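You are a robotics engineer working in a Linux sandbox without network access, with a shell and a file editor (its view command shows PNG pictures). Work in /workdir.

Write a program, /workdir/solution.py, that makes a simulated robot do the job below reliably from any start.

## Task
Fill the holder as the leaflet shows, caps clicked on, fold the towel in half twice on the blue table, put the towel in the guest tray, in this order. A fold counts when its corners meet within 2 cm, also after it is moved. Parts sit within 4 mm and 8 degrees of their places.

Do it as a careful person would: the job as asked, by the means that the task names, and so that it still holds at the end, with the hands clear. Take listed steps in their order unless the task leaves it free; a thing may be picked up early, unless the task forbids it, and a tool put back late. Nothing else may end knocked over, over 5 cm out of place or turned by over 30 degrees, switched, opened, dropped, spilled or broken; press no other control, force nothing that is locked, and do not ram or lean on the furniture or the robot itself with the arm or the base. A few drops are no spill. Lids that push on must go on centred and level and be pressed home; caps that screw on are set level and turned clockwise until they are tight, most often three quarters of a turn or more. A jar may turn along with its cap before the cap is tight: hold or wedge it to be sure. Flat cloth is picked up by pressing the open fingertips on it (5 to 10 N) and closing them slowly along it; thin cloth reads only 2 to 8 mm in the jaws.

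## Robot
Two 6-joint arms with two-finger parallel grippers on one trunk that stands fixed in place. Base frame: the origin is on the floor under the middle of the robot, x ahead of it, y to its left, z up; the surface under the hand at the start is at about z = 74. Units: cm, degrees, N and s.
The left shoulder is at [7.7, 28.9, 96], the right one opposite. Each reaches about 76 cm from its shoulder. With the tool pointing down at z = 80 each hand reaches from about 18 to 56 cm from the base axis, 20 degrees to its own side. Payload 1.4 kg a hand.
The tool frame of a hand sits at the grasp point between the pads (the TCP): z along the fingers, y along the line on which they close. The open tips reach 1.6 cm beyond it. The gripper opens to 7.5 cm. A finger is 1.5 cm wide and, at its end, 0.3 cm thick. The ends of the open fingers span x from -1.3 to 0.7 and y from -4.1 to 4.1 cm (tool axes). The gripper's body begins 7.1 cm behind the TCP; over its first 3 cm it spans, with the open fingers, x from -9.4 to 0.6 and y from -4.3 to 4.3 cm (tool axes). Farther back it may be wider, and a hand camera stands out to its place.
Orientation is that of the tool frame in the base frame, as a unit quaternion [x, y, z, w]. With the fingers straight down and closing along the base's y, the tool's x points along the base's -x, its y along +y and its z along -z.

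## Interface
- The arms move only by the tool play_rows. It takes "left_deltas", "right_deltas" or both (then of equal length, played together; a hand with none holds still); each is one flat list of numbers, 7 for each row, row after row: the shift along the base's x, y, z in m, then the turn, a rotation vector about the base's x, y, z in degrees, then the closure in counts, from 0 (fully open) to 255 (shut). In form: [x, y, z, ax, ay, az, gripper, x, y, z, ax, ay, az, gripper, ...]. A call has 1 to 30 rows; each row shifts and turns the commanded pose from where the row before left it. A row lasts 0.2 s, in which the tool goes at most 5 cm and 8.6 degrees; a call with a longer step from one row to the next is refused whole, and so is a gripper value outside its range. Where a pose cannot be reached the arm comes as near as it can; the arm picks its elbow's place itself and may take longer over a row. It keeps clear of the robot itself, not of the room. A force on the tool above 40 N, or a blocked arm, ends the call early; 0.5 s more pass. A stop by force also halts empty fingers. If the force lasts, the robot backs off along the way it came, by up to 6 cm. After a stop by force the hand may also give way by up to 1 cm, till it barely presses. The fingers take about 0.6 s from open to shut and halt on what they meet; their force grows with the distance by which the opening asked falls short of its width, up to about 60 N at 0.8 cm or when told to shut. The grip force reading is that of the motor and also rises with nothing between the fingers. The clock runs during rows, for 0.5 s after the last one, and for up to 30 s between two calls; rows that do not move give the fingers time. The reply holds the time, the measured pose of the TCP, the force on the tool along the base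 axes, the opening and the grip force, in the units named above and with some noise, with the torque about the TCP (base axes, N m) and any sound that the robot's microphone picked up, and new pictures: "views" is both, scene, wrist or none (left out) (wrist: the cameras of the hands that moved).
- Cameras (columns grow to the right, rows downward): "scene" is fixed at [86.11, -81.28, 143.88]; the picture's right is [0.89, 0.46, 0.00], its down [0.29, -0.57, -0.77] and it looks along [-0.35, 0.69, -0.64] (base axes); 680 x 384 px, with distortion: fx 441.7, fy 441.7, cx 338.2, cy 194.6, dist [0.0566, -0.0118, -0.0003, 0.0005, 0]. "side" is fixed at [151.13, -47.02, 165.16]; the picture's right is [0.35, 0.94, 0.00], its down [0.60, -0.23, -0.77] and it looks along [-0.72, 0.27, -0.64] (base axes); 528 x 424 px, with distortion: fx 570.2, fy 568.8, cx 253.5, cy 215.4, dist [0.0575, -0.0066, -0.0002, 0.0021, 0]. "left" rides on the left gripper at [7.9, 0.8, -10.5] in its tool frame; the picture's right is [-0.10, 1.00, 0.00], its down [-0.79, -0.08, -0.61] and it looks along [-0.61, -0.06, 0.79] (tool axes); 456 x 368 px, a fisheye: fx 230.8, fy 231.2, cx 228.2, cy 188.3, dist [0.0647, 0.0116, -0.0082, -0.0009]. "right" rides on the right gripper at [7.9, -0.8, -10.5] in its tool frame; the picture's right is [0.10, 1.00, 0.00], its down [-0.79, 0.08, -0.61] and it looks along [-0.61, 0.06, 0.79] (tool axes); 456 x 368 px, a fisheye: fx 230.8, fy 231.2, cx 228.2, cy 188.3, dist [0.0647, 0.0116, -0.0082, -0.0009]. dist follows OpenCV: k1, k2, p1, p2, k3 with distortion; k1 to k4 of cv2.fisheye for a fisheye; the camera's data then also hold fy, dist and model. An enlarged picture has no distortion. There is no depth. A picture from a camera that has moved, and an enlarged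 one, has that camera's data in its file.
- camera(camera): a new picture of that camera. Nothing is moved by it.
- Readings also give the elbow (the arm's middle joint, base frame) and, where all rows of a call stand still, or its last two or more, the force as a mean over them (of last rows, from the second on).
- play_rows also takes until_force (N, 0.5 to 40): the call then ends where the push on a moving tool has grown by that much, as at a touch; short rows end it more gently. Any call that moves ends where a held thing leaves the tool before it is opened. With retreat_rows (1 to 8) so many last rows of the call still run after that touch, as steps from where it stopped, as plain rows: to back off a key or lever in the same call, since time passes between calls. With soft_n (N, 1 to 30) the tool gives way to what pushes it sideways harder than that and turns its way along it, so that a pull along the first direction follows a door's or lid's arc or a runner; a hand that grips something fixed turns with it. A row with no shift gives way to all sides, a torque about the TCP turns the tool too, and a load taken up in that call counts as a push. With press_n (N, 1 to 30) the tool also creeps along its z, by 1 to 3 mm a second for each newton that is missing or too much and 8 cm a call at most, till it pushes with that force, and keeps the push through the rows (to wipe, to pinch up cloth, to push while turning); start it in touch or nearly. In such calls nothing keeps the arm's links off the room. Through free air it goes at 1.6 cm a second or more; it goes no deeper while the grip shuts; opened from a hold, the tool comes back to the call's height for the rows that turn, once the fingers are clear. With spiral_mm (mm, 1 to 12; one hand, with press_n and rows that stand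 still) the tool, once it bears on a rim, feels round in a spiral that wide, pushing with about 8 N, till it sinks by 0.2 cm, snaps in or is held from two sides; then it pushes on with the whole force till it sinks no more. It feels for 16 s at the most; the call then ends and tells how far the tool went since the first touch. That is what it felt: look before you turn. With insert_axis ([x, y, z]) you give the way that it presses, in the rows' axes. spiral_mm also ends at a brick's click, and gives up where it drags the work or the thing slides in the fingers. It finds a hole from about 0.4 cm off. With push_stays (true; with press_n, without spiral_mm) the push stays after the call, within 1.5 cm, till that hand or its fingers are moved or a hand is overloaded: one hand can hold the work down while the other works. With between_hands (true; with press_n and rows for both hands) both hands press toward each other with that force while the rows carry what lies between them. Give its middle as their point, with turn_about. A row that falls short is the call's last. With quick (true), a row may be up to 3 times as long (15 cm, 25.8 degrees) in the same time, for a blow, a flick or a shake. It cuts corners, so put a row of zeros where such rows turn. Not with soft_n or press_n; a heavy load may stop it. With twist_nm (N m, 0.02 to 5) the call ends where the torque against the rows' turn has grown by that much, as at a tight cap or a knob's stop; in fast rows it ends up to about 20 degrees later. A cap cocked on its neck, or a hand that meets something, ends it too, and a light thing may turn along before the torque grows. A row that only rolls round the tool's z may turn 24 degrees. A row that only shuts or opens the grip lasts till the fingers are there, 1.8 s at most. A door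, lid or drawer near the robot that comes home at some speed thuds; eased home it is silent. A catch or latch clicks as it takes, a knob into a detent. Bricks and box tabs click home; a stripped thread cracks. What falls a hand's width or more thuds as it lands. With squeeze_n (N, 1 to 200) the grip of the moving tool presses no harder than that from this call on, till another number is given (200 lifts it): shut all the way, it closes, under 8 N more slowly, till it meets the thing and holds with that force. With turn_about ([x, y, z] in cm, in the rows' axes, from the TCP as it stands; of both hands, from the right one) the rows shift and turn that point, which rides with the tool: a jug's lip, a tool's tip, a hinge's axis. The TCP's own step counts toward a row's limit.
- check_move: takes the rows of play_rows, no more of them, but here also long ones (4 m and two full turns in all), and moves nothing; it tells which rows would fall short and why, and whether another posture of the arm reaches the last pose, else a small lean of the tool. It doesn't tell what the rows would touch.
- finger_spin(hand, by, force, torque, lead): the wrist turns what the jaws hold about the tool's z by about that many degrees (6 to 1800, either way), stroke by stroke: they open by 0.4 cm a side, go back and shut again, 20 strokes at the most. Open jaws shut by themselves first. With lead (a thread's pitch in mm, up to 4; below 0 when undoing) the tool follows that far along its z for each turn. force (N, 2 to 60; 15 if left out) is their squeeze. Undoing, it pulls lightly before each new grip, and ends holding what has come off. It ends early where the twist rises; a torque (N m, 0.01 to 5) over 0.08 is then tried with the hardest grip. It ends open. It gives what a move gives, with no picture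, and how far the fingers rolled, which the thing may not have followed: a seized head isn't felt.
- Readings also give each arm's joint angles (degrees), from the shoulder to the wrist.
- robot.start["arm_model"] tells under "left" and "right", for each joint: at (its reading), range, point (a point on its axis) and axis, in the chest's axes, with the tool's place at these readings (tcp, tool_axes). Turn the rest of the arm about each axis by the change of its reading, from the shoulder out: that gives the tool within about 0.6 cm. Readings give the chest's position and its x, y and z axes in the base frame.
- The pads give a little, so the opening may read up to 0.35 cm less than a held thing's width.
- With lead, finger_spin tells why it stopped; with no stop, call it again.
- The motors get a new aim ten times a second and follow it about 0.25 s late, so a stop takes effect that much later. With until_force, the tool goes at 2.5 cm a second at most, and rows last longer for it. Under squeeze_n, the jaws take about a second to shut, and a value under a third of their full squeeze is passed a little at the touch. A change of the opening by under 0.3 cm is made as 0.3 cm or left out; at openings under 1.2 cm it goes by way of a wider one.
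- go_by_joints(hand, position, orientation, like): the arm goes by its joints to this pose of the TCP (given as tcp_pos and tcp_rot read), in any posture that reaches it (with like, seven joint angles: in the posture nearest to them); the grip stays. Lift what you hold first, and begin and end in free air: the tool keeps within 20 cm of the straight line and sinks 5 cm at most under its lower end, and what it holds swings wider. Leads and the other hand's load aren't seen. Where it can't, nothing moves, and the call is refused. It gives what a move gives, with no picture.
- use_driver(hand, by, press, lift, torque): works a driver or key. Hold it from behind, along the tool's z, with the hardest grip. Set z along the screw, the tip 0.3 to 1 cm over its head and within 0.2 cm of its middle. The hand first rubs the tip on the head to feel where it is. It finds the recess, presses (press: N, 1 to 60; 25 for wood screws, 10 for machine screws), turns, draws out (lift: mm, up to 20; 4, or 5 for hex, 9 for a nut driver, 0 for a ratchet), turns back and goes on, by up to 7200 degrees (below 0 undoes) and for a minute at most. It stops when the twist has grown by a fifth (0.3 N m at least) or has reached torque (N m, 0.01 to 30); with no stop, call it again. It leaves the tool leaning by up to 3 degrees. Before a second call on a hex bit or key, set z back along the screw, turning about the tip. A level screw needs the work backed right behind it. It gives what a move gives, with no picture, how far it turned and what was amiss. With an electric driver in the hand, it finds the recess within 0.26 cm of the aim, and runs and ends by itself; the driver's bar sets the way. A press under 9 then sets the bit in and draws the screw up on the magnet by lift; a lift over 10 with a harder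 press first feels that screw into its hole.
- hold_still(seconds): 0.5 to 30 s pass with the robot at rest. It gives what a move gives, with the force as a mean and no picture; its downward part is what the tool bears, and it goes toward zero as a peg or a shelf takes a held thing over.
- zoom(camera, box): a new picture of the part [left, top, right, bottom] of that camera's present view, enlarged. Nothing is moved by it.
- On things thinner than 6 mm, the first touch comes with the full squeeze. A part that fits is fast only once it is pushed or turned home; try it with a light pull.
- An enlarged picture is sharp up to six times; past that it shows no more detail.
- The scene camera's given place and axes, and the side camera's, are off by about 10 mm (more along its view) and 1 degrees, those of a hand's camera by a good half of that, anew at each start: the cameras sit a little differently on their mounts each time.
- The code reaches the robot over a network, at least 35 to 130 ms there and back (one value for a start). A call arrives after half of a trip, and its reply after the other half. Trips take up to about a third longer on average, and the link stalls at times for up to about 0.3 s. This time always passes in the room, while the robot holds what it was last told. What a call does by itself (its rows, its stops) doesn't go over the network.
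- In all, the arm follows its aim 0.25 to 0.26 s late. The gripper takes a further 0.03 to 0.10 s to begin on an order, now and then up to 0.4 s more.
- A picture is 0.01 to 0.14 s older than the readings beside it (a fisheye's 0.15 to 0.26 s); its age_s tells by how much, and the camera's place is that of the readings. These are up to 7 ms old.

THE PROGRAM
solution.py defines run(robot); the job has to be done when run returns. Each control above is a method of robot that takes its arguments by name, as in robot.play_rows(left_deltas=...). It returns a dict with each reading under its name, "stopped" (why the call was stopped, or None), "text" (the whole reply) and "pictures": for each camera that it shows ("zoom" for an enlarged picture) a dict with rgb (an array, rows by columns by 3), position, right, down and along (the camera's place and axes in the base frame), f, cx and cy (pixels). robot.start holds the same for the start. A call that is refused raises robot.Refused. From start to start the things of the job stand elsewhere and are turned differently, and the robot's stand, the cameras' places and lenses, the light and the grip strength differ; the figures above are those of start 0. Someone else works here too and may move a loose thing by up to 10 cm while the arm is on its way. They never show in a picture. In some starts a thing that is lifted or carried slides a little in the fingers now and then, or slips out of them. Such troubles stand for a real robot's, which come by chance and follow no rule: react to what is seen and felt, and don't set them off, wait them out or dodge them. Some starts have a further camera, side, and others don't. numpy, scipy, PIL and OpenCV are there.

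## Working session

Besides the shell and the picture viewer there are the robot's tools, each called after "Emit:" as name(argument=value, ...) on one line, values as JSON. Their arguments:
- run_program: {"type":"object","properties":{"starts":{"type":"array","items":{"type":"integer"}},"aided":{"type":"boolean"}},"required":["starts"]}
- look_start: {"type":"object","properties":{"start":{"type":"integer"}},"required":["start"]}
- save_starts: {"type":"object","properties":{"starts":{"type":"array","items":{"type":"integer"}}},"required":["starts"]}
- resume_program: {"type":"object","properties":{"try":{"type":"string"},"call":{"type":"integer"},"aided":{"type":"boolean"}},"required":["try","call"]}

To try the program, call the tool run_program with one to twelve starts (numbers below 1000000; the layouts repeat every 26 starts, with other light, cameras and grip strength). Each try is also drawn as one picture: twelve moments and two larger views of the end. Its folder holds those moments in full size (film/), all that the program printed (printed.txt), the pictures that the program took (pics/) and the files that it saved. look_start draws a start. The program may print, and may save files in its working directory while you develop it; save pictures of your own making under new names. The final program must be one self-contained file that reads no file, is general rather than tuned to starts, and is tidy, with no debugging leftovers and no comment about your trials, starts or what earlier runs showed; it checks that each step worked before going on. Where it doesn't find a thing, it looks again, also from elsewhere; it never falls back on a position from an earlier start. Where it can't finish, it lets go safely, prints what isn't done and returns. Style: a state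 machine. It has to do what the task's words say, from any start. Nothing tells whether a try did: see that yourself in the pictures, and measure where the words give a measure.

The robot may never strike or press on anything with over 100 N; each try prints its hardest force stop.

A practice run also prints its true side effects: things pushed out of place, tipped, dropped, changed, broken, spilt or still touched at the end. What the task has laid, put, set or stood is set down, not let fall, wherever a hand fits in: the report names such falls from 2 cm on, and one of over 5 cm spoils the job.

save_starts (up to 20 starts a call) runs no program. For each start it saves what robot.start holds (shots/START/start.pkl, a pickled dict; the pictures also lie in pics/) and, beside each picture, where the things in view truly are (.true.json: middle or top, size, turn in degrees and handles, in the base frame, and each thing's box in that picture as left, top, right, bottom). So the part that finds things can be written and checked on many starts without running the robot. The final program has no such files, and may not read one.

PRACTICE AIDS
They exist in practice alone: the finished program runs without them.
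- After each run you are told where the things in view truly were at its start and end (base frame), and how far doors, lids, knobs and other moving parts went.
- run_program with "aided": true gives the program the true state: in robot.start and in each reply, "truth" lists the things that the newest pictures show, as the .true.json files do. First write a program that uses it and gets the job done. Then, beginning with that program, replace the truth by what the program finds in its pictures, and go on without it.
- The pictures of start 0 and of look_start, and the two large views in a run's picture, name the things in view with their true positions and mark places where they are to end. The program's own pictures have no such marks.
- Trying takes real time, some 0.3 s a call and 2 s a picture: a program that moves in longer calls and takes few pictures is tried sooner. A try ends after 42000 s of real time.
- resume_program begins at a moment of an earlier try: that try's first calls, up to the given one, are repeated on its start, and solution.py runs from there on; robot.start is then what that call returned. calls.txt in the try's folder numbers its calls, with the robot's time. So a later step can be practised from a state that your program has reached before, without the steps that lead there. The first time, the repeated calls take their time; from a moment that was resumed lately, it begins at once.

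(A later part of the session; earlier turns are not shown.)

```bash
cd /workdir && cat src/j_job.py && cat dev.py
```

```text
# ---------------------------------------------------------------------------------------------
# The state machine
# ---------------------------------------------------------------------------------------------

class Job:
    def __init__(self, robot):
        self.link, self.scene = Link(robot), Scene()
        self.arms = self.left, self.right = [Arm(hand, self.link, self.scene) for hand in HANDS]
        self.left.other, self.right.other = self.right, self.left
        self.way = self.missing = None
        self.troubles, self.searches = [], 0
        self.towel = self.tips = self.ends = self.open_side = self.laid_at = None
        self.spread_site = self.fold_site = None
        self.folds, self.unfoldings, self.shifted = 0, [], False
        self.chance = np.random.default_rng(0)

    def survey(self):
        scene, pictures = self.scene, self.link.readings['pictures']
        views = []
        for camera in ('side', 'scene'):
            if camera in pictures:
                views.append(scene.view(camera, pictures[camera]))
                scene.observe(views[-1])
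        views += [arm.take_in(pictures[arm.hand]) for arm in self.arms]
        scene.find_fixtures(views)
        for arm in (self.right, self.left):
            arm.other.park()
            feet = np.array([scene.foot(thing) for thing in scene.things if thing.support > 0.45])
            holder = place(scene.holder)
            targets = [feet.mean(0), holder, (feet.mean(0) + holder) / 2] * 2
            if arm is self.right:
                targets = [holder, carry(scene.holder, [20, -12, 0]), (feet.mean(0) + holder) / 2] * 2
            views += [view for view in (look_at(arm, target) for target in targets) if view]
        scene.find_fixtures(views)
        return 'choose'

    def target(self, kind):
        """Where a thing of this kind goes next, and the bottle that a cap would go on."""
        if kind != CAP:
            return self.scene.hole(kind), None
        bottle = next(bottle for bottle in map(self.scene.seated, BOTTLES[3::-1]) if not bottle.capped)
        return self.scene.foot(bottle) + CAP_SEAT * UP, bottle

    def choose(self):
        """Bottles first, then caps; the far end of the holder before the near one."""
        scene = self.scene
        wanted = [kind for kind in BOTTLES[::-1] if not scene.seated(kind)]
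        if not wanted and all(scene.seated(kind).capped for kind in BOTTLES[:4]):
            return 'inspect'
        self.missing = next((kind for kind in wanted or [CAP] if not scene.loose(kind)), None)
        if self.missing is not None:
            return 'search'
        ways = [plan_carry(self.arms, thing, *self.target(kind)) for kind in wanted or [CAP] for thing in scene.loose(kind)]
        ways = [way for way in ways if way]
        if not ways:
            raise Trouble('there is no way to grip the things that are left')
        self.way = min(ways, key=lambda way: way.cost - 3 * way.thing.kind + 4 * way.thing.failures)
        return 'pick'

    def search(self):
        self.searches += 1
        target = self.scene.place_to_search(self.missing)
        if (target is None or self.searches > 10) and self.missing == CAP and not self.shifted:
            return 'shift_towel'
        if target is None or self.searches > 50:
            return None
        for arm in sorted(self.arms, key=lambda arm: abs(norm(target[:2] - arm.linkage.base[:2]) - 25)):
            if len(viewpoints(arm, target)[0]):
                arm.other.park()
                arm.rise()
                if look_at(arm, target, novelty=0.3):
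                    break
        return 'choose'

    def pick(self):
        self.way.thing.failures += 1
        pick_up(self.way)
        return 'put'

    def put(self):
        if not self.way.final:
            set_down(self.way)
        elif self.way.thing.kind == CAP:
            press_cap(self.way, self.target(CAP)[1])
        else:
            seat_bottle(self.way)
        return 'choose'

    def recover(self):
        """After trouble: find out what the hands still hold, get clear of the work and look."""
        holding = [arm for arm in self.arms if holds_cloth(arm)]
        if holding:
            put_cloth_down(holding)
        for arm in self.arms:
            if arm.load and arm.gap < width_of(arm.load.kind) - 0.9:
                self.scene.lose(arm.load, load_foot(arm))
                arm.load = None
            if arm.load and self.way.snapped:
                self.target(CAP)[1].capped = True
                let_go(arm)
            arm.rise()
            if arm.load:
                return 'replan'
        return 'choose' if self.scene.sought else 'view_towel'

    def replan(self):
        """The hand still holds its load: it tries once more, then sets the thing down to grip it anew."""
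        way, arm = self.way, self.way.arm
        check_load(arm)
        target, bottle = self.target(arm.load.kind)
        held = {(arm, way.slant): (0, way.pick)}
        again = cheapest_carry(way.thing, held, target, grasp_options([arm], arm.load.kind, target, 1.0, [bottle]), True)
        if again is None or way.setbacks:
            again = relay([arm], way.thing, held) or relay([arm], way.thing, held, None, 90) or again
        if again is None:
            raise Trouble(f'there is no place for the {NAMES[arm.load.kind]}')
        self.way, again.setbacks = again, way.setbacks + 1
        return 'put'

    def look_at_towel(self):
        scene = self.scene
        around = self.towel.middle if self.towel else scene.heap.mean(0) if len(scene.heap) else spot_towel(self.arms)
        around = at_height(around if self.laid_at is None else self.laid_at, TABLE_Z)
        self.laid_at = None
        self.towel = survey_towel(self.arms, around, TABLE_Z + LAYER * 2 ** self.folds / 2)
        return self.towel

    def best_tips(self):
        """The towel's tips, those first that are most like corners; chance keeps a vain try from repeating."""
        return sorted(self.tips, key=lambda tip: self.chance.normal(0, 0.1) - tip.likeness - norm(tip.point - self.towel.middle) / 25)

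    def shift_towel(self):
        """A cap that is nowhere to be seen may lie under the towel."""
        scene, towel = self.scene, self.look_at_towel()
        self.tips = towel.tips()
        lanes = carry(sites(scene, 28, 16)[0], [(8, 9, 0), (8, -9, 0)])
        lanes = lanes[np.argsort(abs(norm(lanes.mean(1) - towel.middle) - 30) + abs(scene.inset(lanes) - 19).max(1))[:3]]
        shake_out(plan_shake(self.arms, self.best_tips(), lanes), towel)
        self.shifted, self.laid_at = True, lanes[0].mean(0)
        scene.find_heap(self.look_at_towel().views + fixed_views(self.link, scene))
        scene.search_anew(CAP, towel.middle)
        return 'choose'

    def inspect(self):
        """Looks whether the holder is filled as it should be; from then on only the towel and the tray matter."""
        scene = self.scene
        scene.things, scene.sought = [thing for thing in scene.things if thing.seated], ()
        self.troubles.clear()
        return 'view_towel'

    def view_towel(self):
        """Judges from the towel's outline how far the folding has got."""
        towel = self.look_at_towel()
        if self.scene.tray_moved(towel.views) or self.fold_site is None:
            self.spread_site, self.fold_site = spreading_site(self.arms), folding_site(self.arms)
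        if self.folds:
            near_side, depth, length = towel.box(self.open_side)
            self.ends = Corner.pair(near_side, length)[::self.fold_site[1]]
            neat = abs(depth - SHORT / 2 - 0.7) < 1.5 and towel.area > 0.85 * depth * length
            if neat and self.folds == 2 and abs(length - LONG / 2 - 0.7) < 1.8:
                return None if self.scene.within_tray(towel.points).min() > -1 else 'stow'
            if neat and abs(length - LONG - 0.5) < 1.8:
                self.folds = 1
                return 'fold_across'
        self.folds, self.tips = 0, towel.tips()
        return 'fold_lengthwise' if len(self.unfoldings) < 16 else None

    def shake_out(self):
        site, depth = self.spread_site
        self.unfoldings.append('shake')
        shake_out(plan_shake(self.arms, self.best_tips(), [carry(site, [(depth / 2, 24, 0), (depth / 2, -24, 0)])]), self.towel)
        self.laid_at = carry(site, [depth / 2, 0, 0])
        return 'view_towel'

    def spread_out(self):
        site, depth = self.spread_site
        pairs = [(self.towel.promise(*pair) + self.chance.normal(0, 0.05), pair) for pair in combinations(self.tips, 2)
                 if norm(pair[0].point - pair[1].point) > SHORT + 3]
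        plans = (plan_spread(self.arms, pair, site) for promise, pair in sorted(pairs, reverse=True) if promise > 0.5)
        courses = next(filter(None, plans), None) if 'shake' in self.unfoldings[-4:] else None
        if courses is None:
            return 'shake_out'
        self.unfoldings.append('spread')
        spread_out(courses, self.towel, site, depth)
        self.laid_at = carry(site, [depth / 2, 0, 0])
        return 'view_towel'

    def fold_lengthwise(self):
        site = self.fold_site[0]
        plan = plan_fold(self.arms, self.tips, site) if self.unfoldings[-2:] != ['fold'] * 2 else None
        if plan is None:
            return 'spread_out'
        self.unfoldings.append('fold')
        edge = fold_lengthwise(*plan, site)
        self.folds, self.open_side, self.laid_at = 1, azimuth(edge[:3, 0]), carry(edge, [SHORT / 4, 0, 0])
        return 'view_towel'

    def fold_across(self):
        fold_across(self.arms, *self.ends)
        self.folds, self.laid_at = 2, carry(self.ends[1].pose, [SHORT / 4, -self.ends[1].side * LONG / 4, 0])
        return 'view_towel'

    def stow(self):
        corner = self.ends[1]
        arm, stance = take_stack(self.arms, corner)
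        self.open_side = lay_stack(arm, corner.side, stance)
        self.laid_at = place(self.scene.tray)
        return 'view_towel'

    STATES = ('survey', 'choose', 'search', 'pick', 'put', 'recover', 'replan', 'shift_towel', 'inspect', 'view_towel',
              'shake_out', 'spread_out', 'fold_lengthwise', 'fold_across', 'stow')

    def work(self, state):
        while state:
            try:
                state = getattr(self, state)()
            except Trouble as trouble:
                self.troubles.append(str(trouble))
                state = 'recover' if len(self.troubles) < 9 else None
        print(self.troubles, [NAMES[t.kind] + '+' * t.capped for t in self.scene.things if t.seated])


def run(robot):
    Job(robot).work('survey')
# ---- development instrumentation only ----
import pickle as _pk, time as _tm, sys as _sys, os as _os, traceback as _tb, types as _ty, glob as _gl
np.set_printoptions(precision=2,suppress=True,linewidth=200,legacy='1.25')
_LOG=open('log.txt','w'); _T0=_tm.time(); _TR={'all':[],'n0':0}; _CALLS=[]
def L(*a):
    print(*a,file=_LOG); _LOG.flush()
def ncall(): return _TR['n0']+len(_CALLS)
_call=Link.call
def _logged(self,control,**k):
    r=_call(self,control,**k); _CALLS.append((control,k,{a:({c:{x:y for x,y in d.items() if x!='rgb'} for c,d in b.items()} if a=='pictures' else b) for a,b in r.items()}))
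    if r.get('truth'): _TR['all']=r['truth']
    n=ncall(); fn=[f.name for f in _tb.extract_stack()[-9:-1] if f.name not in('play','run','_logged','_logged2','<module>','g','<genexpr>','<listcomp>','work','w_')][-3:]
    if control=='play_rows':
        o={a:b for a,b in k.items() if 'deltas' not in a}; hs=[h for h in HANDS if h+'_deltas' in k]
        extra=[l[:90] for l in r['text'].split('\n') if any(w in l for w in('heard','short'))]
        L(n,'t%.0f'%r['time_s'],'>'.join(fn),len(k[hs[0]+'_deltas'])//7,o or '',*['%s %s F%s gap %s/%s'%(h[0],np.array(r[h+'_tcp_pos']),np.array(r[h+'_wrist_force']),r[h+'_finger_gap'],r[h+'_finger_force']) for h in hs],(r['stopped'] or '')[:75],*extra)
    else: L(n,control,*k.values(),'>'.join(fn))
    for c,p in (r.get('pictures') or {}).items():
        if p.get('rgb') is not None:
            _os.makedirs('my',exist_ok=True); cv2.imwrite('my/%03d_%s.png'%(n,c),p['rgb'][...,::-1])
    return r
Link.call=_logged
def truth(name): return [t for t in _TR['all'] if name in t['name']]
def near(p,d=3.5): return [(t['name'][-12:],t['centre'],t['tilt']) for t in _TR['all'] if 'centre' in t and norm(np.array(t['centre'])-p)<d and 'tilt' in t]
def after(owner,name,note):
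    f=getattr(owner,name) if owner else globals()[name]
    def w_(*a,**k):
        r=f(*a,**k); L('     ',name,*note(r,*a)); return r
    if owner: setattr(owner,name,w_)
    else: globals()[name]=w_
after(Arm,'approach',lambda r,arm,goal,*a:(difference(goal,arm.pose),))
after(None,'check_load',lambda q,arm:(place(arm.grasp),'foot',place(arm.pose@arm.grasp),near(place(arm.pose))))
def _snap(job,state):
    _sys.modules[__name__]=m=_ty.ModuleType(__name__); m.__dict__.update(globals())
    rb,job.link.robot=job.link.robot,None; pics=job.link.readings.pop('pictures',None)
    _os.makedirs('snap',exist_ok=True)
    for h,l in job.scene.calibration.lights.items():
        if len(l)>=12: l[:]=[None]*12
    try: _pk.dump((job,state,ncall()),open('snap/%03d.pkl'%ncall(),'wb'))
    except Exception as e: L('snap failed',repr(e))
    job.link.robot=rb
    if pics is not None: job.link.readings['pictures']=pics
class _Un(_pk.Unpickler):
    def find_class(self,m,n): return globals()[n] if n in globals() and 'numpy' not in m and m!='builtins' else super().find_class(m,n)
def resumed(robot):
    p=[l for l in open('/workdir/resume.txt').read().split() if l.split('/')[0].split('_')[1]==_os.getcwd().split('/')[-1].split('_')[1]][-1]
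    p,_,at=p.partition(':'); job,state,n=_Un(open('/workdir/runs/'+p,'rb')).load(); _TR['n0']=int(at or n)
    job.link.robot=robot; job.link.readings.update(robot.start); _TR['all']=robot.start.get('truth') or []
    fresh=Job(robot)
    for old,new in ((job,fresh),(job.scene,fresh.scene),(job.left,fresh.left),(job.right,fresh.right)):
        for k,v in vars(new).items(): old.__dict__.setdefault(k,v)
    for a in job.arms if at else (): a.command,a.closure,a.lag,a.drift=a.read_pose,255*(1-min(a.gap,7.5)/7.5),np.zeros(6),np.eye(4)
    return job,state
def _note(job,name,r):
    w=getattr(job,'way',None)
    if name.startswith('choose') and r=='pick': L('   way',NAMES[w.thing.kind],w.arm.hand,'slant',w.slant,w.pick,w.put,'cost %.1f'%w.cost,'final',w.final,'at',job.scene.foot(w.thing),'to',w.target)
    if name in('survey','search'): L('   things',[(t.kind,job.scene.foot(t)[:2].round(1).tolist(),round(t.support,1)) for t in job.scene.things])
def _wrap(name):
    f=getattr(Job,name)
    def g(self):
        L('==',name,'call',ncall(),'real %.0f'%(_tm.time()-_T0)); _snap(self,name)
        try: r=f(self)
        except Trouble as e: L('   TROUBLE',e); raise
        _note(self,name,r); return r
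    setattr(Job,name,g)
for _n in getattr(Job,'STATES',('survey','choose_bottle','choose_cap','pick','put')): _wrap(_n)
def main(robot):
    job,state=resumed(robot) if robot.start.get('time_s',1)>0 else (Job(robot),'survey')
    job.work(state)
def run(robot):
    _pk.dump(dict(robot.start),open('start.pkl','wb'))
    try: main(robot)
    except Exception: L(_tb.format_exc()); print(_tb.format_exc().splitlines()[-1])
    finally: _pk.dump(_CALLS,open('calls.pkl','wb'))
for _k,_v in dict(votes=0,checks=0).items(): setattr(Thing,_k,_v)
# towel logging
def TC(): return np.array(_TR.get('towel',{'own_corners':np.zeros((4,3))})['own_corners'])
_logged0=Link.call
def _logged2(self,control,**k):
    r=_logged0(self,control,**k)
    if truth('towel'): _TR['towel']=truth('towel')[0]
    return r
Link.call=_logged2
def tell(tag):
    c=TC(); D=lambda i,j:round(norm((c[i]-c[j])[:2]),1); L('  ##',tag,c.tolist(),'open',_TR.get('towel',{}).get('lies_open'),'d03,12',D(0,3),D(1,2),'01,23',D(0,1),D(2,3),'02,13',D(0,2),D(1,3))
def which(p):
    d=norm((TC()-p)[:,:2]); return 'c%d:%.1f'%(d.argmin(),d.min())
def local(corner): 
    c=carry(inverse(corner.pose),TC())*(1,corner.side,1); return {i:x.round(1).tolist() for i,x in enumerate(c) if norm(x[:2])<5}
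def draw_towel(job):
    f=job.towel; c=f.middle; k=.16; ax=np.arange(-28,28,k); P=grid(ax+c[0],ax+c[1],[f.cells[0,0,2]]).reshape(len(ax),len(ax),3)[::-1,::-1]
    W=np.array([(v.label_at(P)<DARK)*norm(P-v.eye)**-12*1e20+1e-9 for v in f.views]); I=np.array([v.sample(v.image,v.project(P)) for v in f.views])
    im=((I*W[...,None]).sum(0)/W.sum(0)[...,None]).astype(np.uint8).copy(); px=lambda p:(int((28-p[1]+c[1])/k),int((28-p[0]+c[0])/k))
    for p in f.cells[f.mask&~ndimage.binary_erosion(f.mask)][::2]: cv2.circle(im,px(p),0,(0,255,0))
    for j,p in enumerate(TC()): cv2.circle(im,px(p),3,(255,0,0),-1); cv2.putText(im,str(j),px(p+[.6,-.6,0]),0,.5,(255,0,0),1)
    for t in job.tips if not job.folds else (): cv2.circle(im,px(t.grip),2,(255,255,255),-1); cv2.putText(im,'%d'%(100*t.corner.score),px(t.grip),0,.45,(0,0,0),2); cv2.line(im,px(t.corner.point),px(carry(t.corner.pose,[0,-4*t.corner.side,0])),(0,255,255))
    cv2.putText(im,'%s:%d %s'%(_os.getcwd().split('start')[-1],ncall(),job.unfoldings[-1:]),(3,16),0,.55,(255,255,0),2); cv2.imwrite('t%03d.png'%ncall(),im[...,::-1])
_note0=_note
def _note(job,name,r):
    _note0(job,name,r)
    if name=='view_towel':
        f=job.towel; tell('view area %.0f views %d -> %s'%(f.area,len(f.views),r)); draw_towel(job)
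        if job.open_side is not None: L('  ## box',np.round(f.box(job.open_side)[1:],1),'tray',round(job.scene.within_tray(f.points).min(),1))
        if not job.folds: L('  ## tips',[(which(t.point),round(t.corner.score,2),round(float(t.fill),2)) for t in job.tips])
after(None,'pinch',lambda r,arm,*a:('##',arm.hand,which(nip_of(arm)),'gap',arm.gap))
after(None,'stretch',lambda r,arms:('##',round(r,1),'z',TC()[:,2]))
after(None,'look_at_corner',lambda r,arm,g,c,p:('##',arm.hand,'score %.2f'%r.score,'moved',difference(c.pose,r.pose)[[0,1,5]].round(1),local(r)))
after(None,'grip_edge',lambda r,arm,g,*a:('##',arm.hand,'gap',arm.gap,'nip',(carry(inverse(r.pose),nip_of(arm))*(1,r.side,1)).round(1),'tilt',round(np.degrees(np.arcsin(arm.pose[:3,2]@r.pose[:3,0]))),local(r)))
after(None,'release',lambda r,arms,*a:(tell('released') or '',))
_fitted=Corner.fitted
def _fit2(self,views,layers=1,reach=2.5,swing=12):
    r=_fitted(self,views,layers,reach,swing)
    if 'fold_lengthwise' in [f.name for f in _tb.extract_stack()[-3:]]: L('      lower ## score %.2f'%r.score,'moved',difference(self.pose,r.pose)[[0,1,5]].round(1),local(r))
    return r
Corner.fitted=_fit2
_sweep=sweep
def sweep(paths,speed=3.0):
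    _sweep(paths,speed)
    if _os.path.exists('/workdir/FILM'):
        arm=next(iter(paths)); cam='side' if 'side' in arm.scene.blues else 'scene'; p=_TR.get('pic') or arm.link.call('camera',camera=cam)['pictures'][cam]; _TR['pic']=p
        v=View(p); c=np.array(_TR['towel']['centre']); px=v.project(c); s=30*v.scale(c); box=np.clip(np.r_[px-s,px+s],0,np.r_[v.size,v.size])
        cv2.imwrite('o%03d.png'%ncall(),arm.link.call('zoom',camera=cam,box=[int(b) for b in box])['pictures']['zoom']['rgb'][...,::-1])
def _slim(v): return {k:(x.astype(np.uint8) if k=='image' else x) for k,x in vars(v).items()}
View.__getstate__=_slim
```

```bash
cd /workdir && cat src/d_scene.py
```

```text
# ---------------------------------------------------------------------------------------------
# The scene: what stands where
# ---------------------------------------------------------------------------------------------

HOLDER_HALF = np.array([14.3, 3.0])
HOLDER_TOP = TABLE_Z + 2.4
SEAT_Z = TABLE_Z + 0.8
HOLES = np.outer(np.arange(-2, 3) * 5.6, [1, 0, 0])
PALE = {WHITE: 1.0, OTHER: 1.0}
PLATE = np.r_[grid([-13.8, -8.4, -2.8, 2.8, 8.4, 13.8], [-2.4, -1.2, 0, 1.2, 2.4])]
HOLDER_PLAN = [((HOLES[k] + CIRCLE[::3] * 1.9)[:, :2], {**dict.fromkeys(RING_COLOURS[k], 0.05), k: 0.12})
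               for k in BOTTLES]
HOLDER_PLAN += [(PLATE, {WHITE: 0.25, OTHER: 0.25, TABLE: -0.15}),
                (np.r_[grid(np.arange(-12, 13, 3), [-5.5, 5.5]), grid([-16.5, 16.5], [-2, 0, 2])],
                 {TABLE: 0.15, YELLOW: 0.1, WHITE: -0.1})]

TRAY_HALF = np.array([10.0, 13.5])
TRAY_Z = TABLE_Z + 1.6
TRAY_RIM = np.r_[grid([-1, 1], np.linspace(-0.8, 0.8, 7)), grid(np.linspace(-0.8, 0.8, 7), [-1, 1])]
TRAY_PLAN = [(np.concatenate([TRAY_RIM * (TRAY_HALF - inward) for inward in (0.2, 0.9, 2)]),
              {BROWN: 0.5, ORANGE: 0.5, TABLE: -0.5}),
             (np.concatenate([TRAY_RIM * (TRAY_HALF + outward) for outward in (0.6, 1.3, 2, 2.8)]),
              {BROWN: -0.3, ORANGE: -0.3, TABLE: 0.4, YELLOW: 0.2})]
# The leaflet leans back from its foot, which lies along its own x.
LEAFLET_PLAN = [(grid(np.linspace(-19, 19, 14), [1, 2]), {WHITE: 0.3, OTHER: 0.2, TABLE: -0.3}),
                (grid([-19.8, 19.8], [0.6, 1.2]), {WHITE: 0.2, OTHER: 0.15, TABLE: -0.2}),
                (grid(np.linspace(-19, 19, 14), [-0.8]), {TABLE: 0.3}),
                (grid([-22.2, 22.2], [0.6, 1.2]), {TABLE: 0.2})]
# The table lies on the +y side of its near edge.
EDGE_PLAN = [(grid(np.linspace(-30, 30, 21), [0.7, 2]), {TABLE: 0.5}),
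             (grid(np.linspace(-30, 30, 21), [-0.7, -2]), {TABLE: -0.5, WHITE: 0.5, OTHER: 0.5})]


def box_gap(pose, low, high, points):
    """Signed distance of points from a box given in the axes of a pose."""
    local = carry(inverse(pose), points)
    beyond = np.maximum(np.subtract(low, local), np.subtract(local, high))
    return norm(np.maximum(beyond, 0)) + np.minimum(beyond.max(-1), 0)


def post_gap(centre, radius, top, points):
    aside, above = norm(points[..., :2] - centre[:2]) - radius, points[..., 2] - top
    return np.hypot(np.maximum(aside, 0), np.maximum(above, 0)) + np.minimum(np.maximum(aside, above), 0)


def leaflet_gap(pose, points, half_width=21.0):
    before_face = carry(inverse(pose), points) @ [0, -0.9, 0.43]
    return np.maximum(box_gap(pose, (-half_width, 0, -5), (half_width, 19.5, 26.5), points), before_face)


def body_gap(points):
    """Distance of points from the robot's beam, its mast and the feet of its arms."""
    gap = box_gap(np.eye(4), (-9, -43.3, 78), (16.3, 43.3, 86.2), points)
    for centre, radius, top in (((0, 0), 4.5, 200), ((6.5, 30), 5.4, 103), ((6.5, -30), 5.4, 103)):
        gap = np.minimum(gap, post_gap(np.array(centre), radius, top, points))
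    return gap


class Thing:
    """A bottle or a cap that rests on the table or, once seated, stands in the holder."""

    def __init__(self, kind, mark, support, attitude):
        self.kind, self.mark, self.support, self.attitude = kind, mark, support, attitude
        self.seated = self.capped = False
        self.failures = self.checks = self.votes = 0

    @property
    def known(self):
        """Whether it has been seen well enough to be gripped; a fallen cap or shaker must have shown an end."""
        return self.support > 1.2 and (self.votes > 0 or self.attitude != 90 or self.kind not in (CAP, PURPLE))

    @property
    def z(self):
        return SEAT_Z if self.seated else TABLE_Z

    @property
    def local(self):
        """Its pose in the axes of its landmark."""
        return resting(self.kind, UP * self.z, 0, self.attitude)

    @property
    def offset(self):
        """The point of its landmark by which it is followed."""
        return carry(self.local, 6.2 * UP if self.seated else middle_of(self.kind))

    @property
    def size(self):
        """Radius and height of a post that encloses it."""
        if self.attitude == 90:
            return (1.5, 2.5) if self.kind == CAP else (3.8, 3.2)
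        return (1.25, 1.7) if self.kind == CAP else (1.6, 8.0 if self.capped else 7.2)

    @property
    def shape(self):
        if not self.seated:
            return shape_of(self.kind)
        body = (((1.6, 3.8),) + (SHAKER if self.kind == PURPLE else BODY)[2:], (self.kind,), 4.0)
        top = (tuple((r, z + 6.2) for r, z in LID) if self.capped else NECK, (WHITE,), -1)
        return [body] if self.kind == PURPLE else [body, top]


class Scene:
    """Keeps track of the holder, the bottles and the caps in every picture that is taken."""

    def __init__(self):
        self.calibration = Calibration()
        self.things = []
        self.holder_mark = None
        self.holder_support = 0.0
        self.blues = {}
        self.table = self.leaflet = self.tray = None
        self.heap = np.zeros((0, 3))
        self.cells = grid(np.arange(0, 85, 2.5), np.arange(-55, 85, 2.5), [TABLE_Z])
        self.searched = np.zeros(len(self.cells), bool)
        self.sought, self.last_known = BOTTLES + (CAP,), {}

    @property
    def holder(self):
        return self.calibration.landmark(self.holder_mark)

    def hole(self, kind):
        return at_height(carry(self.holder, HOLES[kind]), SEAT_Z)

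    def foot(self, thing):
        return at_height(self.calibration.values[thing.mark], thing.z)

    def heading(self, thing):
        return self.calibration.values[thing.mark][2]

    def pose(self, thing):
        return self.calibration.landmark(thing.mark, 0) @ thing.local

    def loose(self, kind):
        """The things of a kind that rest on the table and have been seen well, best first."""
        things = [thing for thing in self.things if thing.kind == kind and not thing.seated and thing.known]
        return sorted(things, key=lambda thing: -thing.support)[:4 if kind == CAP else 1]

    def seated(self, kind):
        return next((thing for thing in self.things if thing.kind == kind and thing.seated), None)

    def add(self, kind, foot, support, sigma=30.0, heading=0.0, attitude=0):
        if attitude == -90:
            heading, attitude = heading + 180, 90
        self.things.append(Thing(kind, self.calibration.add_landmark(*foot[:2], heading, sigma, 10), support, attitude))
        return self.things[-1]

    def renew(self, thing, foot, sigma):
        thing.mark = self.calibration.add_landmark(*foot[:2], self.heading(thing), sigma, 10)

    def reverse(self, thing):
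        """The thing's ends have been mistaken for each other."""
        if thing.attitude == 90:
            thing.mark = self.calibration.add_landmark(*self.foot(thing)[:2], self.heading(thing) + 180, 0.3, 8)
        else:
            thing.attitude = 180 - thing.attitude
        thing.votes = 1

    def renew_holder(self, plan=None, sigma=0.25):
        """From now on the holder, with all that is in it, may stand a little (or quite) elsewhere."""
        old = self.holder
        plan = self.calibration.values[self.holder_mark] if plan is None else plan
        self.holder_mark = self.calibration.add_landmark(*plan, sigma, 4 * sigma)
        for thing in self.things:
            if thing.seated:
                self.renew(thing, carry(self.holder @ inverse(old), self.foot(thing)), sigma)

    def fixture_gap(self, points, hollow=False):
        """Distance from the holder, the leaflet and the tray; of a hollow tray only the rim counts."""
        if self.holder_mark is None:
            return np.full(np.shape(points)[:-1], 99.0)
        gap = box_gap(self.holder, np.r_[-HOLDER_HALF, -5], np.r_[HOLDER_HALF, 2.4], points)
        if self.tray is not None:
            tray = box_gap(self.tray, np.r_[-TRAY_HALF, -5], np.r_[TRAY_HALF, 2.8], points)
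            gap = np.minimum(gap, np.hypot(tray.clip(0), self.within_tray(points).clip(0)) if hollow else tray)
        if self.leaflet is not None:
            gap = np.minimum(gap, leaflet_gap(self.leaflet, points))
        return gap

    def within_tray(self, points):
        """How far points lie in from the tray's rim."""
        return (TRAY_HALF - 0.6 - abs(carry(inverse(self.tray), points)[..., :2])).min(-1)

    def gap(self, points, skip=(), hollow=False):
        """Distance from everything on the table but the towel; an unseen leaflet is taken to be wide and near."""
        gap = self.fixture_gap(points, hollow)
        if self.leaflet is None and self.holder_mark is not None:
            gap = np.minimum(gap, leaflet_gap(self.holder @ shift([0, 4, 0]), points, 36.0))
        for thing in self.things:
            if thing not in skip and thing.support > 0.45:
                radius, height = thing.size
                gap = np.minimum(gap, post_gap(self.foot(thing), radius, thing.z + height, points))
        return gap

    def heap_gap(self, points):
        """Distance of points from the crumpled towel."""
        if not len(self.heap):
            return np.full(np.shape(points)[:-1], 99.0)
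        return cKDTree(self.heap).query(points, distance_upper_bound=8)[0].clip(0, 8) - 0.8

    def inset(self, points):
        """How far points lie in from the table's near edge."""
        return carry(inverse(self.table), points)[..., 1]

    def find_fixtures(self, views):
        """Finds the table's near edge, the leaflet, the tray and the crumpled towel in these pictures."""
        for view in views:
            self.calibration.aim(view)
        holder, yaw = self.holder, self.calibration.values[self.holder_mark][2]
        plan, score = match_plan(views, TABLE_Z, EDGE_PLAN, carry(holder, [0, -32, 0]), 10, yaw + np.arange(-30, 31, 1.5))
        if score > 0.6:
            self.table = flat_pose(*plan)
        plan, score = match_plan(views, TABLE_Z, LEAFLET_PLAN, carry(holder, [0, 12, 0]), 20, yaw + np.arange(-20, 21, 2))
        if score > 0.55:
            self.leaflet = flat_pose(*plan)
        self.find_tray(views, carry(holder, [25, -10, 0]), 30)
        self.find_heap(views)

    def find_heap(self, views):
        cells = carry(self.holder, grid(np.arange(-55, 40, 1.5), np.arange(-36, 12, 1.5), np.arange(0.5, 9, 1.5)))
        labels = np.array([view.label_at(cells) for view in views])
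        seen, yellow = (labels < DARK).sum(0), (labels == YELLOW).sum(0)
        self.heap = cells[(yellow >= np.maximum(2, 0.6 * seen)) & ((labels == TABLE).sum(0) <= 0.08 * seen)]

    def find_tray(self, views, around, reach):
        plan, _ = match_plan(views, TRAY_Z, TRAY_PLAN, around, reach, np.arange(-90, 90, 5), 0.8)
        plan, score = match_plan(views, TRAY_Z, TRAY_PLAN, plan, 2, plan[2] + np.arange(-5, 6), 0.3)
        if score > 0.3:
            self.tray = flat_pose(*plan)
        return score > 0.3

    def tray_moved(self, views):
        """Where bare table shows in the tray's place, the tray is looked for anew."""
        rim = carry(self.tray, np.c_[TRAY_RIM * (TRAY_HALF - 1.8), np.full(len(TRAY_RIM), TRAY_Z - TABLE_Z)])
        moved = max(np.sum(view.label_at(rim) == TABLE) for view in views) > 3
        return moved and self.find_tray(views, place(self.tray), 14)

    def view(self, camera, picture, angles=None):
        view = View(picture, self.blues.get(camera))
        self.blues.setdefault(camera, view.blue)
        self.calibration.add_shot(camera, view, angles)
        return view

    def observe(self, view, covers=()):
        """Takes in a picture. The covers are outlines of what the hands hold."""
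        sightings = [sighting for kind in self.sought for sighting in detect(view, kind, kind in self.last_known)
                     if not any(inside(hull, sighting.pixel[None], 2)[0] for hull in covers)]
        self.lock_on(view, sightings)
        seen = self.track(view, covers)
        if self.holder_mark is None or self.holder_gone(view):
            self.search_holder(view)
        for thing in seen:
            if thing.votes < 0 and not thing.seated:
                self.reverse(thing)
        self.forget_missing(view, seen)
        self.add_new(view, sightings)
        if view.camera in HANDS:
            near = norm(self.cells - view.eye) < 42
            self.searched |= near & (view.label_at(self.cells) == TABLE) & (view.label_at(self.cells + UP) == TABLE)
        return seen

    def lose(self, thing, point):
        """A thing is no longer where it was; the table round that place has to be searched anew."""
        if thing in self.things:
            self.things.remove(thing)
        self.last_known[thing.kind] = at_height(point, TABLE_Z)
        self.searched &= norm(self.cells - self.last_known[thing.kind]) > 22

    def place_to_search(self, kind):
        """A doubtful sighting of a missing thing, else the nearest part of the table not yet seen bare."""
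        for thing in self.things:
            if thing.kind == kind and not thing.seated and not thing.known and thing.checks < 1 + 2 * thing.support:
                thing.checks += 1
                return self.foot(thing) + middle_of(kind)
        usual = carry(self.holder, [-18, -16, 0])
        cells = self.cells + UP
        free = ~self.searched & (self.inset(cells) > 1) & (self.gap(cells) > 1) & (self.heap_gap(cells) > 0.5)
        free &= (carry(inverse(self.holder), cells)[:, 1] < 25) & (body_gap(cells + 7 * UP) > -4)
        if not free.any():
            return None
        crowd = np.array([len(near) for near in cKDTree(cells[free]).query_ball_point(cells[free], 6)])
        best = cells[free][np.argmin(norm(cells[free] - self.last_known.get(kind, usual)) - 0.5 * crowd)]
        self.searched |= norm(cells - best) < 4
        return best

    def sigma(self, view, mark, offset):
        return np.sqrt(np.trace(self.calibration.doubt(view, mark, offset)))

    def candidates(self, view, sighting):
        """The known things that a sighting could be."""
        ray, matches = view.ray(sighting.pixel), []
        for thing in self.things:
            if thing.kind == sighting.kind and thing.attitude % 180 == sighting.attitude:
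                line = carry(self.pose(thing), middle_of(thing.kind)) - view.eye
                miss = line - ray * norm(line)
                doubt = self.calibration.doubt(view, thing.mark, thing.offset) + 0.3 ** 2 * np.eye(3)
                if miss @ np.linalg.solve(doubt, miss) < 14:
                    matches.append(thing)
        return matches

    def lock_on(self, view, sightings):
        """While the camera's pose is in doubt, bottles, holder and caps settle it roughly in turn."""
        calibration, count = self.calibration, len(self.calibration.bearings)
        for kinds in (BOTTLES, (), (CAP,)):
            before = len(calibration.bearings)
            for sighting in sightings:
                matches = self.candidates(view, sighting) if sighting.kind in kinds else []
                for thing in matches if len(matches) == 1 else []:
                    if not thing.seated and self.sigma(view, thing.mark, thing.offset) > 0.25:
                        spread = 3 * sighting.quality * np.eye(2)
                        calibration.add_bearing(view, thing.mark, thing.offset, sighting.point(view), spread)
            if not kinds and self.holder_mark is not None:
                self.lock_on_holder(view)
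            if len(calibration.bearings) > before:
                calibration.solve(4)
                calibration.aim(view)
        del calibration.bearings[count:]

    def lock_on_holder(self, view):
        sigma = self.sigma(view, self.holder_mark, UP * HOLDER_TOP)
        if sigma > 0.25:
            x, y, yaw = self.calibration.values[self.holder_mark]
            plan, score = match_plan([view], HOLDER_TOP, HOLDER_PLAN, (x, y), min(2 + 4 * sigma, 12),
                                     yaw + np.arange(-8, 9, 2), 0.35)
            if score > 0.55:
                for hole in HOLES[::4]:
                    self.calibration.add_bearing(view, self.holder_mark, hole + UP * HOLDER_TOP,
                                                 carry(flat_pose(*plan, HOLDER_TOP), hole), np.eye(2))

    def fit_things(self, view, covers):
        hulls = {thing: hulls_of(view, thing.shape, self.pose(thing))
                 for thing in self.things if thing.support > 1.2}
        fits = []
        for thing in self.things:
            foot = self.foot(thing)
            if view.label_at(at_height(foot, thing.offset[2])) == UNSEEN or norm(foot - view.eye) < 5:
                continue
            nearer = [hull for other in hulls if norm(self.foot(other) - view.eye) < norm(foot - view.eye)
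                      for hull in hulls[other]]
            pose, quality, spread = spot(view, thing.shape, self.pose(thing), 0.6, nearer + list(covers))
            firmness = np.linalg.eigvalsh(spread)[0]
            if firmness > 2.5 and quality > (0.3 if thing.seated else 0.36 if firmness > 5.5 else 0.6):
                thing.votes = min(thing.votes + end_vote(view, thing.kind, pose), 2)
                for along in (-2, 2) if thing.attitude == 90 else (0,):
                    offset = thing.offset + (along, 0, 0)
                    fits.append((thing, offset, carry(pose @ inverse(thing.local), offset), spread))
        if self.holder_mark is not None:
            covers = list(covers) + [hull for parts in hulls.values() for hull in parts]
            for kind in BOTTLES:
                centre = at_height(self.hole(kind), HOLDER_TOP)
                if view.scale(centre) * unit(view.eye - centre)[2] > 2.2:
                    pose, quality, spread = spot(view, [(RING, RING_COLOURS[kind], -1)], shift(centre), 0.6, covers)
                    if quality > 0.65 and np.linalg.eigvalsh(spread)[0] > 3:
                        fits.append((None, HOLES[kind] + UP * HOLDER_TOP, place(pose), spread))
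        return fits

    def track(self, view, covers):
        """Fits each known outline where it is expected. What has shifted gets a new landmark."""
        calibration, count = self.calibration, len(self.calibration.bearings)
        fits = [(thing, offset, view.project(point), spread)
                for thing, offset, point, spread in self.fit_things(view, covers)]
        for second_go in (False, True):
            del calibration.bearings[count:]
            for thing, offset, pixel, spread in fits:
                mark = thing.mark if thing else self.holder_mark
                point = view.eye + view.ray(pixel) * norm(carry(calibration.landmark(mark, 0), offset) - view.eye)
                calibration.add_bearing(view, mark, offset, point, spread)
            calibration.solve()
            calibration.aim(view)
            if second_go or not self.renew_shifted(view, fits):
                break
        seen = list(dict.fromkeys(fit[0] for fit in fits if fit[0]))
        for thing in seen:
            thing.support += 0.8
        self.holder_support += sum(fit[0] is None for fit in fits)
        return seen

    def renew_shifted(self, view, fits):
        rings_off, renewed = [], False
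        for thing, offset, pixel, spread in fits:
            point = carry(self.calibration.landmark(thing.mark if thing else self.holder_mark, 0), offset)
            off = norm(view.project(point) - pixel) > 1.5 + 0.22 * view.scale(point)
            if thing is None:
                rings_off.append(off)
            elif thing.seated and norm(self.foot(thing) - self.hole(thing.kind)) > 0.7:
                self.renew(thing, self.hole(thing.kind), 0.2)
                renewed = True
            elif off and np.linalg.eigvalsh(spread)[0] > 8:
                self.renew(thing, self.foot(thing), 0.25 if thing.seated else 1.0)
                renewed = True
        if sum(rings_off) > max(1, len(rings_off) / 2):
            self.renew_holder(sigma=1.0)
            renewed = True
        return renewed

    def share(self, view, thing, colours):
        """How much of a thing's core shows these colours."""
        core = solid(shape_of(thing.kind)[0][0]) * 0.6 + middle_of(thing.kind) * 0.4
        return np.isin(view.label_at(carry(self.pose(thing), core)), colours).mean()

    def shows(self, view, thing):
        return thing in view.seen or self.share(view, thing, shape_of(thing.kind)[0][1]) > 0.9

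    def forget_missing(self, view, seen):
        for thing in list(self.things):
            if thing not in seen and not thing.seated:
                bare = self.share(view, thing, TABLE) > 0.6 and self.sigma(view, thing.mark, thing.offset) < 1.0
                if bare and thing.support > 1.2:
                    self.lose(thing, self.foot(thing))
                elif bare or (thing.support < 1.2 and self.fixture_gap(self.foot(thing) + UP) < 0):
                    self.things.remove(thing)

    def add_new(self, view, sightings):
        for sighting in sightings:
            kind, point = sighting.kind, sighting.point(view)
            rivals = [thing for thing in self.things if kind in (CAP, thing.kind)
                      and (thing.support > 1.2 or thing.kind != kind or thing.attitude == sighting.attitude)]
            hulls = [hull for thing in rivals for hull in hulls_of(view, thing.shape, self.pose(thing))]
            if self.holder_mark is not None:
                corners = grid(*np.outer(HOLDER_HALF, [-1, 1]), [0, 2.4])
                hulls.append(view.hull(carry(self.holder, corners)))
            if self.candidates(view, sighting) or any(inside(hull, sighting.pixel[None])[0] for hull in hulls):
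                continue
            if self.leaflet is not None and leaflet_gap(self.leaflet, np.linspace(point, view.eye, 40)).min() < 0:
                continue
            thing = self.add(kind, point, sighting.quality, 30.0, sighting.heading, sighting.attitude)
            self.calibration.add_bearing(view, thing.mark, thing.offset, point, sighting.spread * sighting.quality)
        self.calibration.solve(1)

    def holder_gone(self, view):
        labels = view.label(view.project(carry(self.holder, np.c_[PLATE * (1, 0.6), np.full(len(PLATE), 2.4)])))
        return np.sum(labels == TABLE) > 6 and self.sigma(view, self.holder_mark, UP * HOLDER_TOP) < 0.7

    def search_holder(self, view):
        if self.holder_mark is None or self.holder_support < 4:
            plan, _ = match_plan([view], HOLDER_TOP, HOLDER_PLAN, (52, 5), 36, np.arange(-180, 180, 4), 0.5)
        else:
            x, y, yaw = self.calibration.values[self.holder_mark]
            plan, _ = match_plan([view], HOLDER_TOP, HOLDER_PLAN, (x, y), 14, yaw + np.arange(-48, 49, 4), 0.5)
        plan, score = match_plan([view], HOLDER_TOP, HOLDER_PLAN, plan, 1.5, plan[2] + np.arange(-3, 3.5, 1), 0.2)
        if score < 0.6:
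            return
        if self.holder_mark is None:
            self.holder_mark = self.calibration.add_landmark(*plan)
        else:
            self.renew_holder(plan, 1.0)
        for hole in HOLES[::4]:
            self.calibration.add_bearing(view, self.holder_mark, hole + UP * HOLDER_TOP,
                                         carry(flat_pose(*plan, HOLDER_TOP), hole), 0.5 * np.eye(2))
        self.calibration.solve()
```

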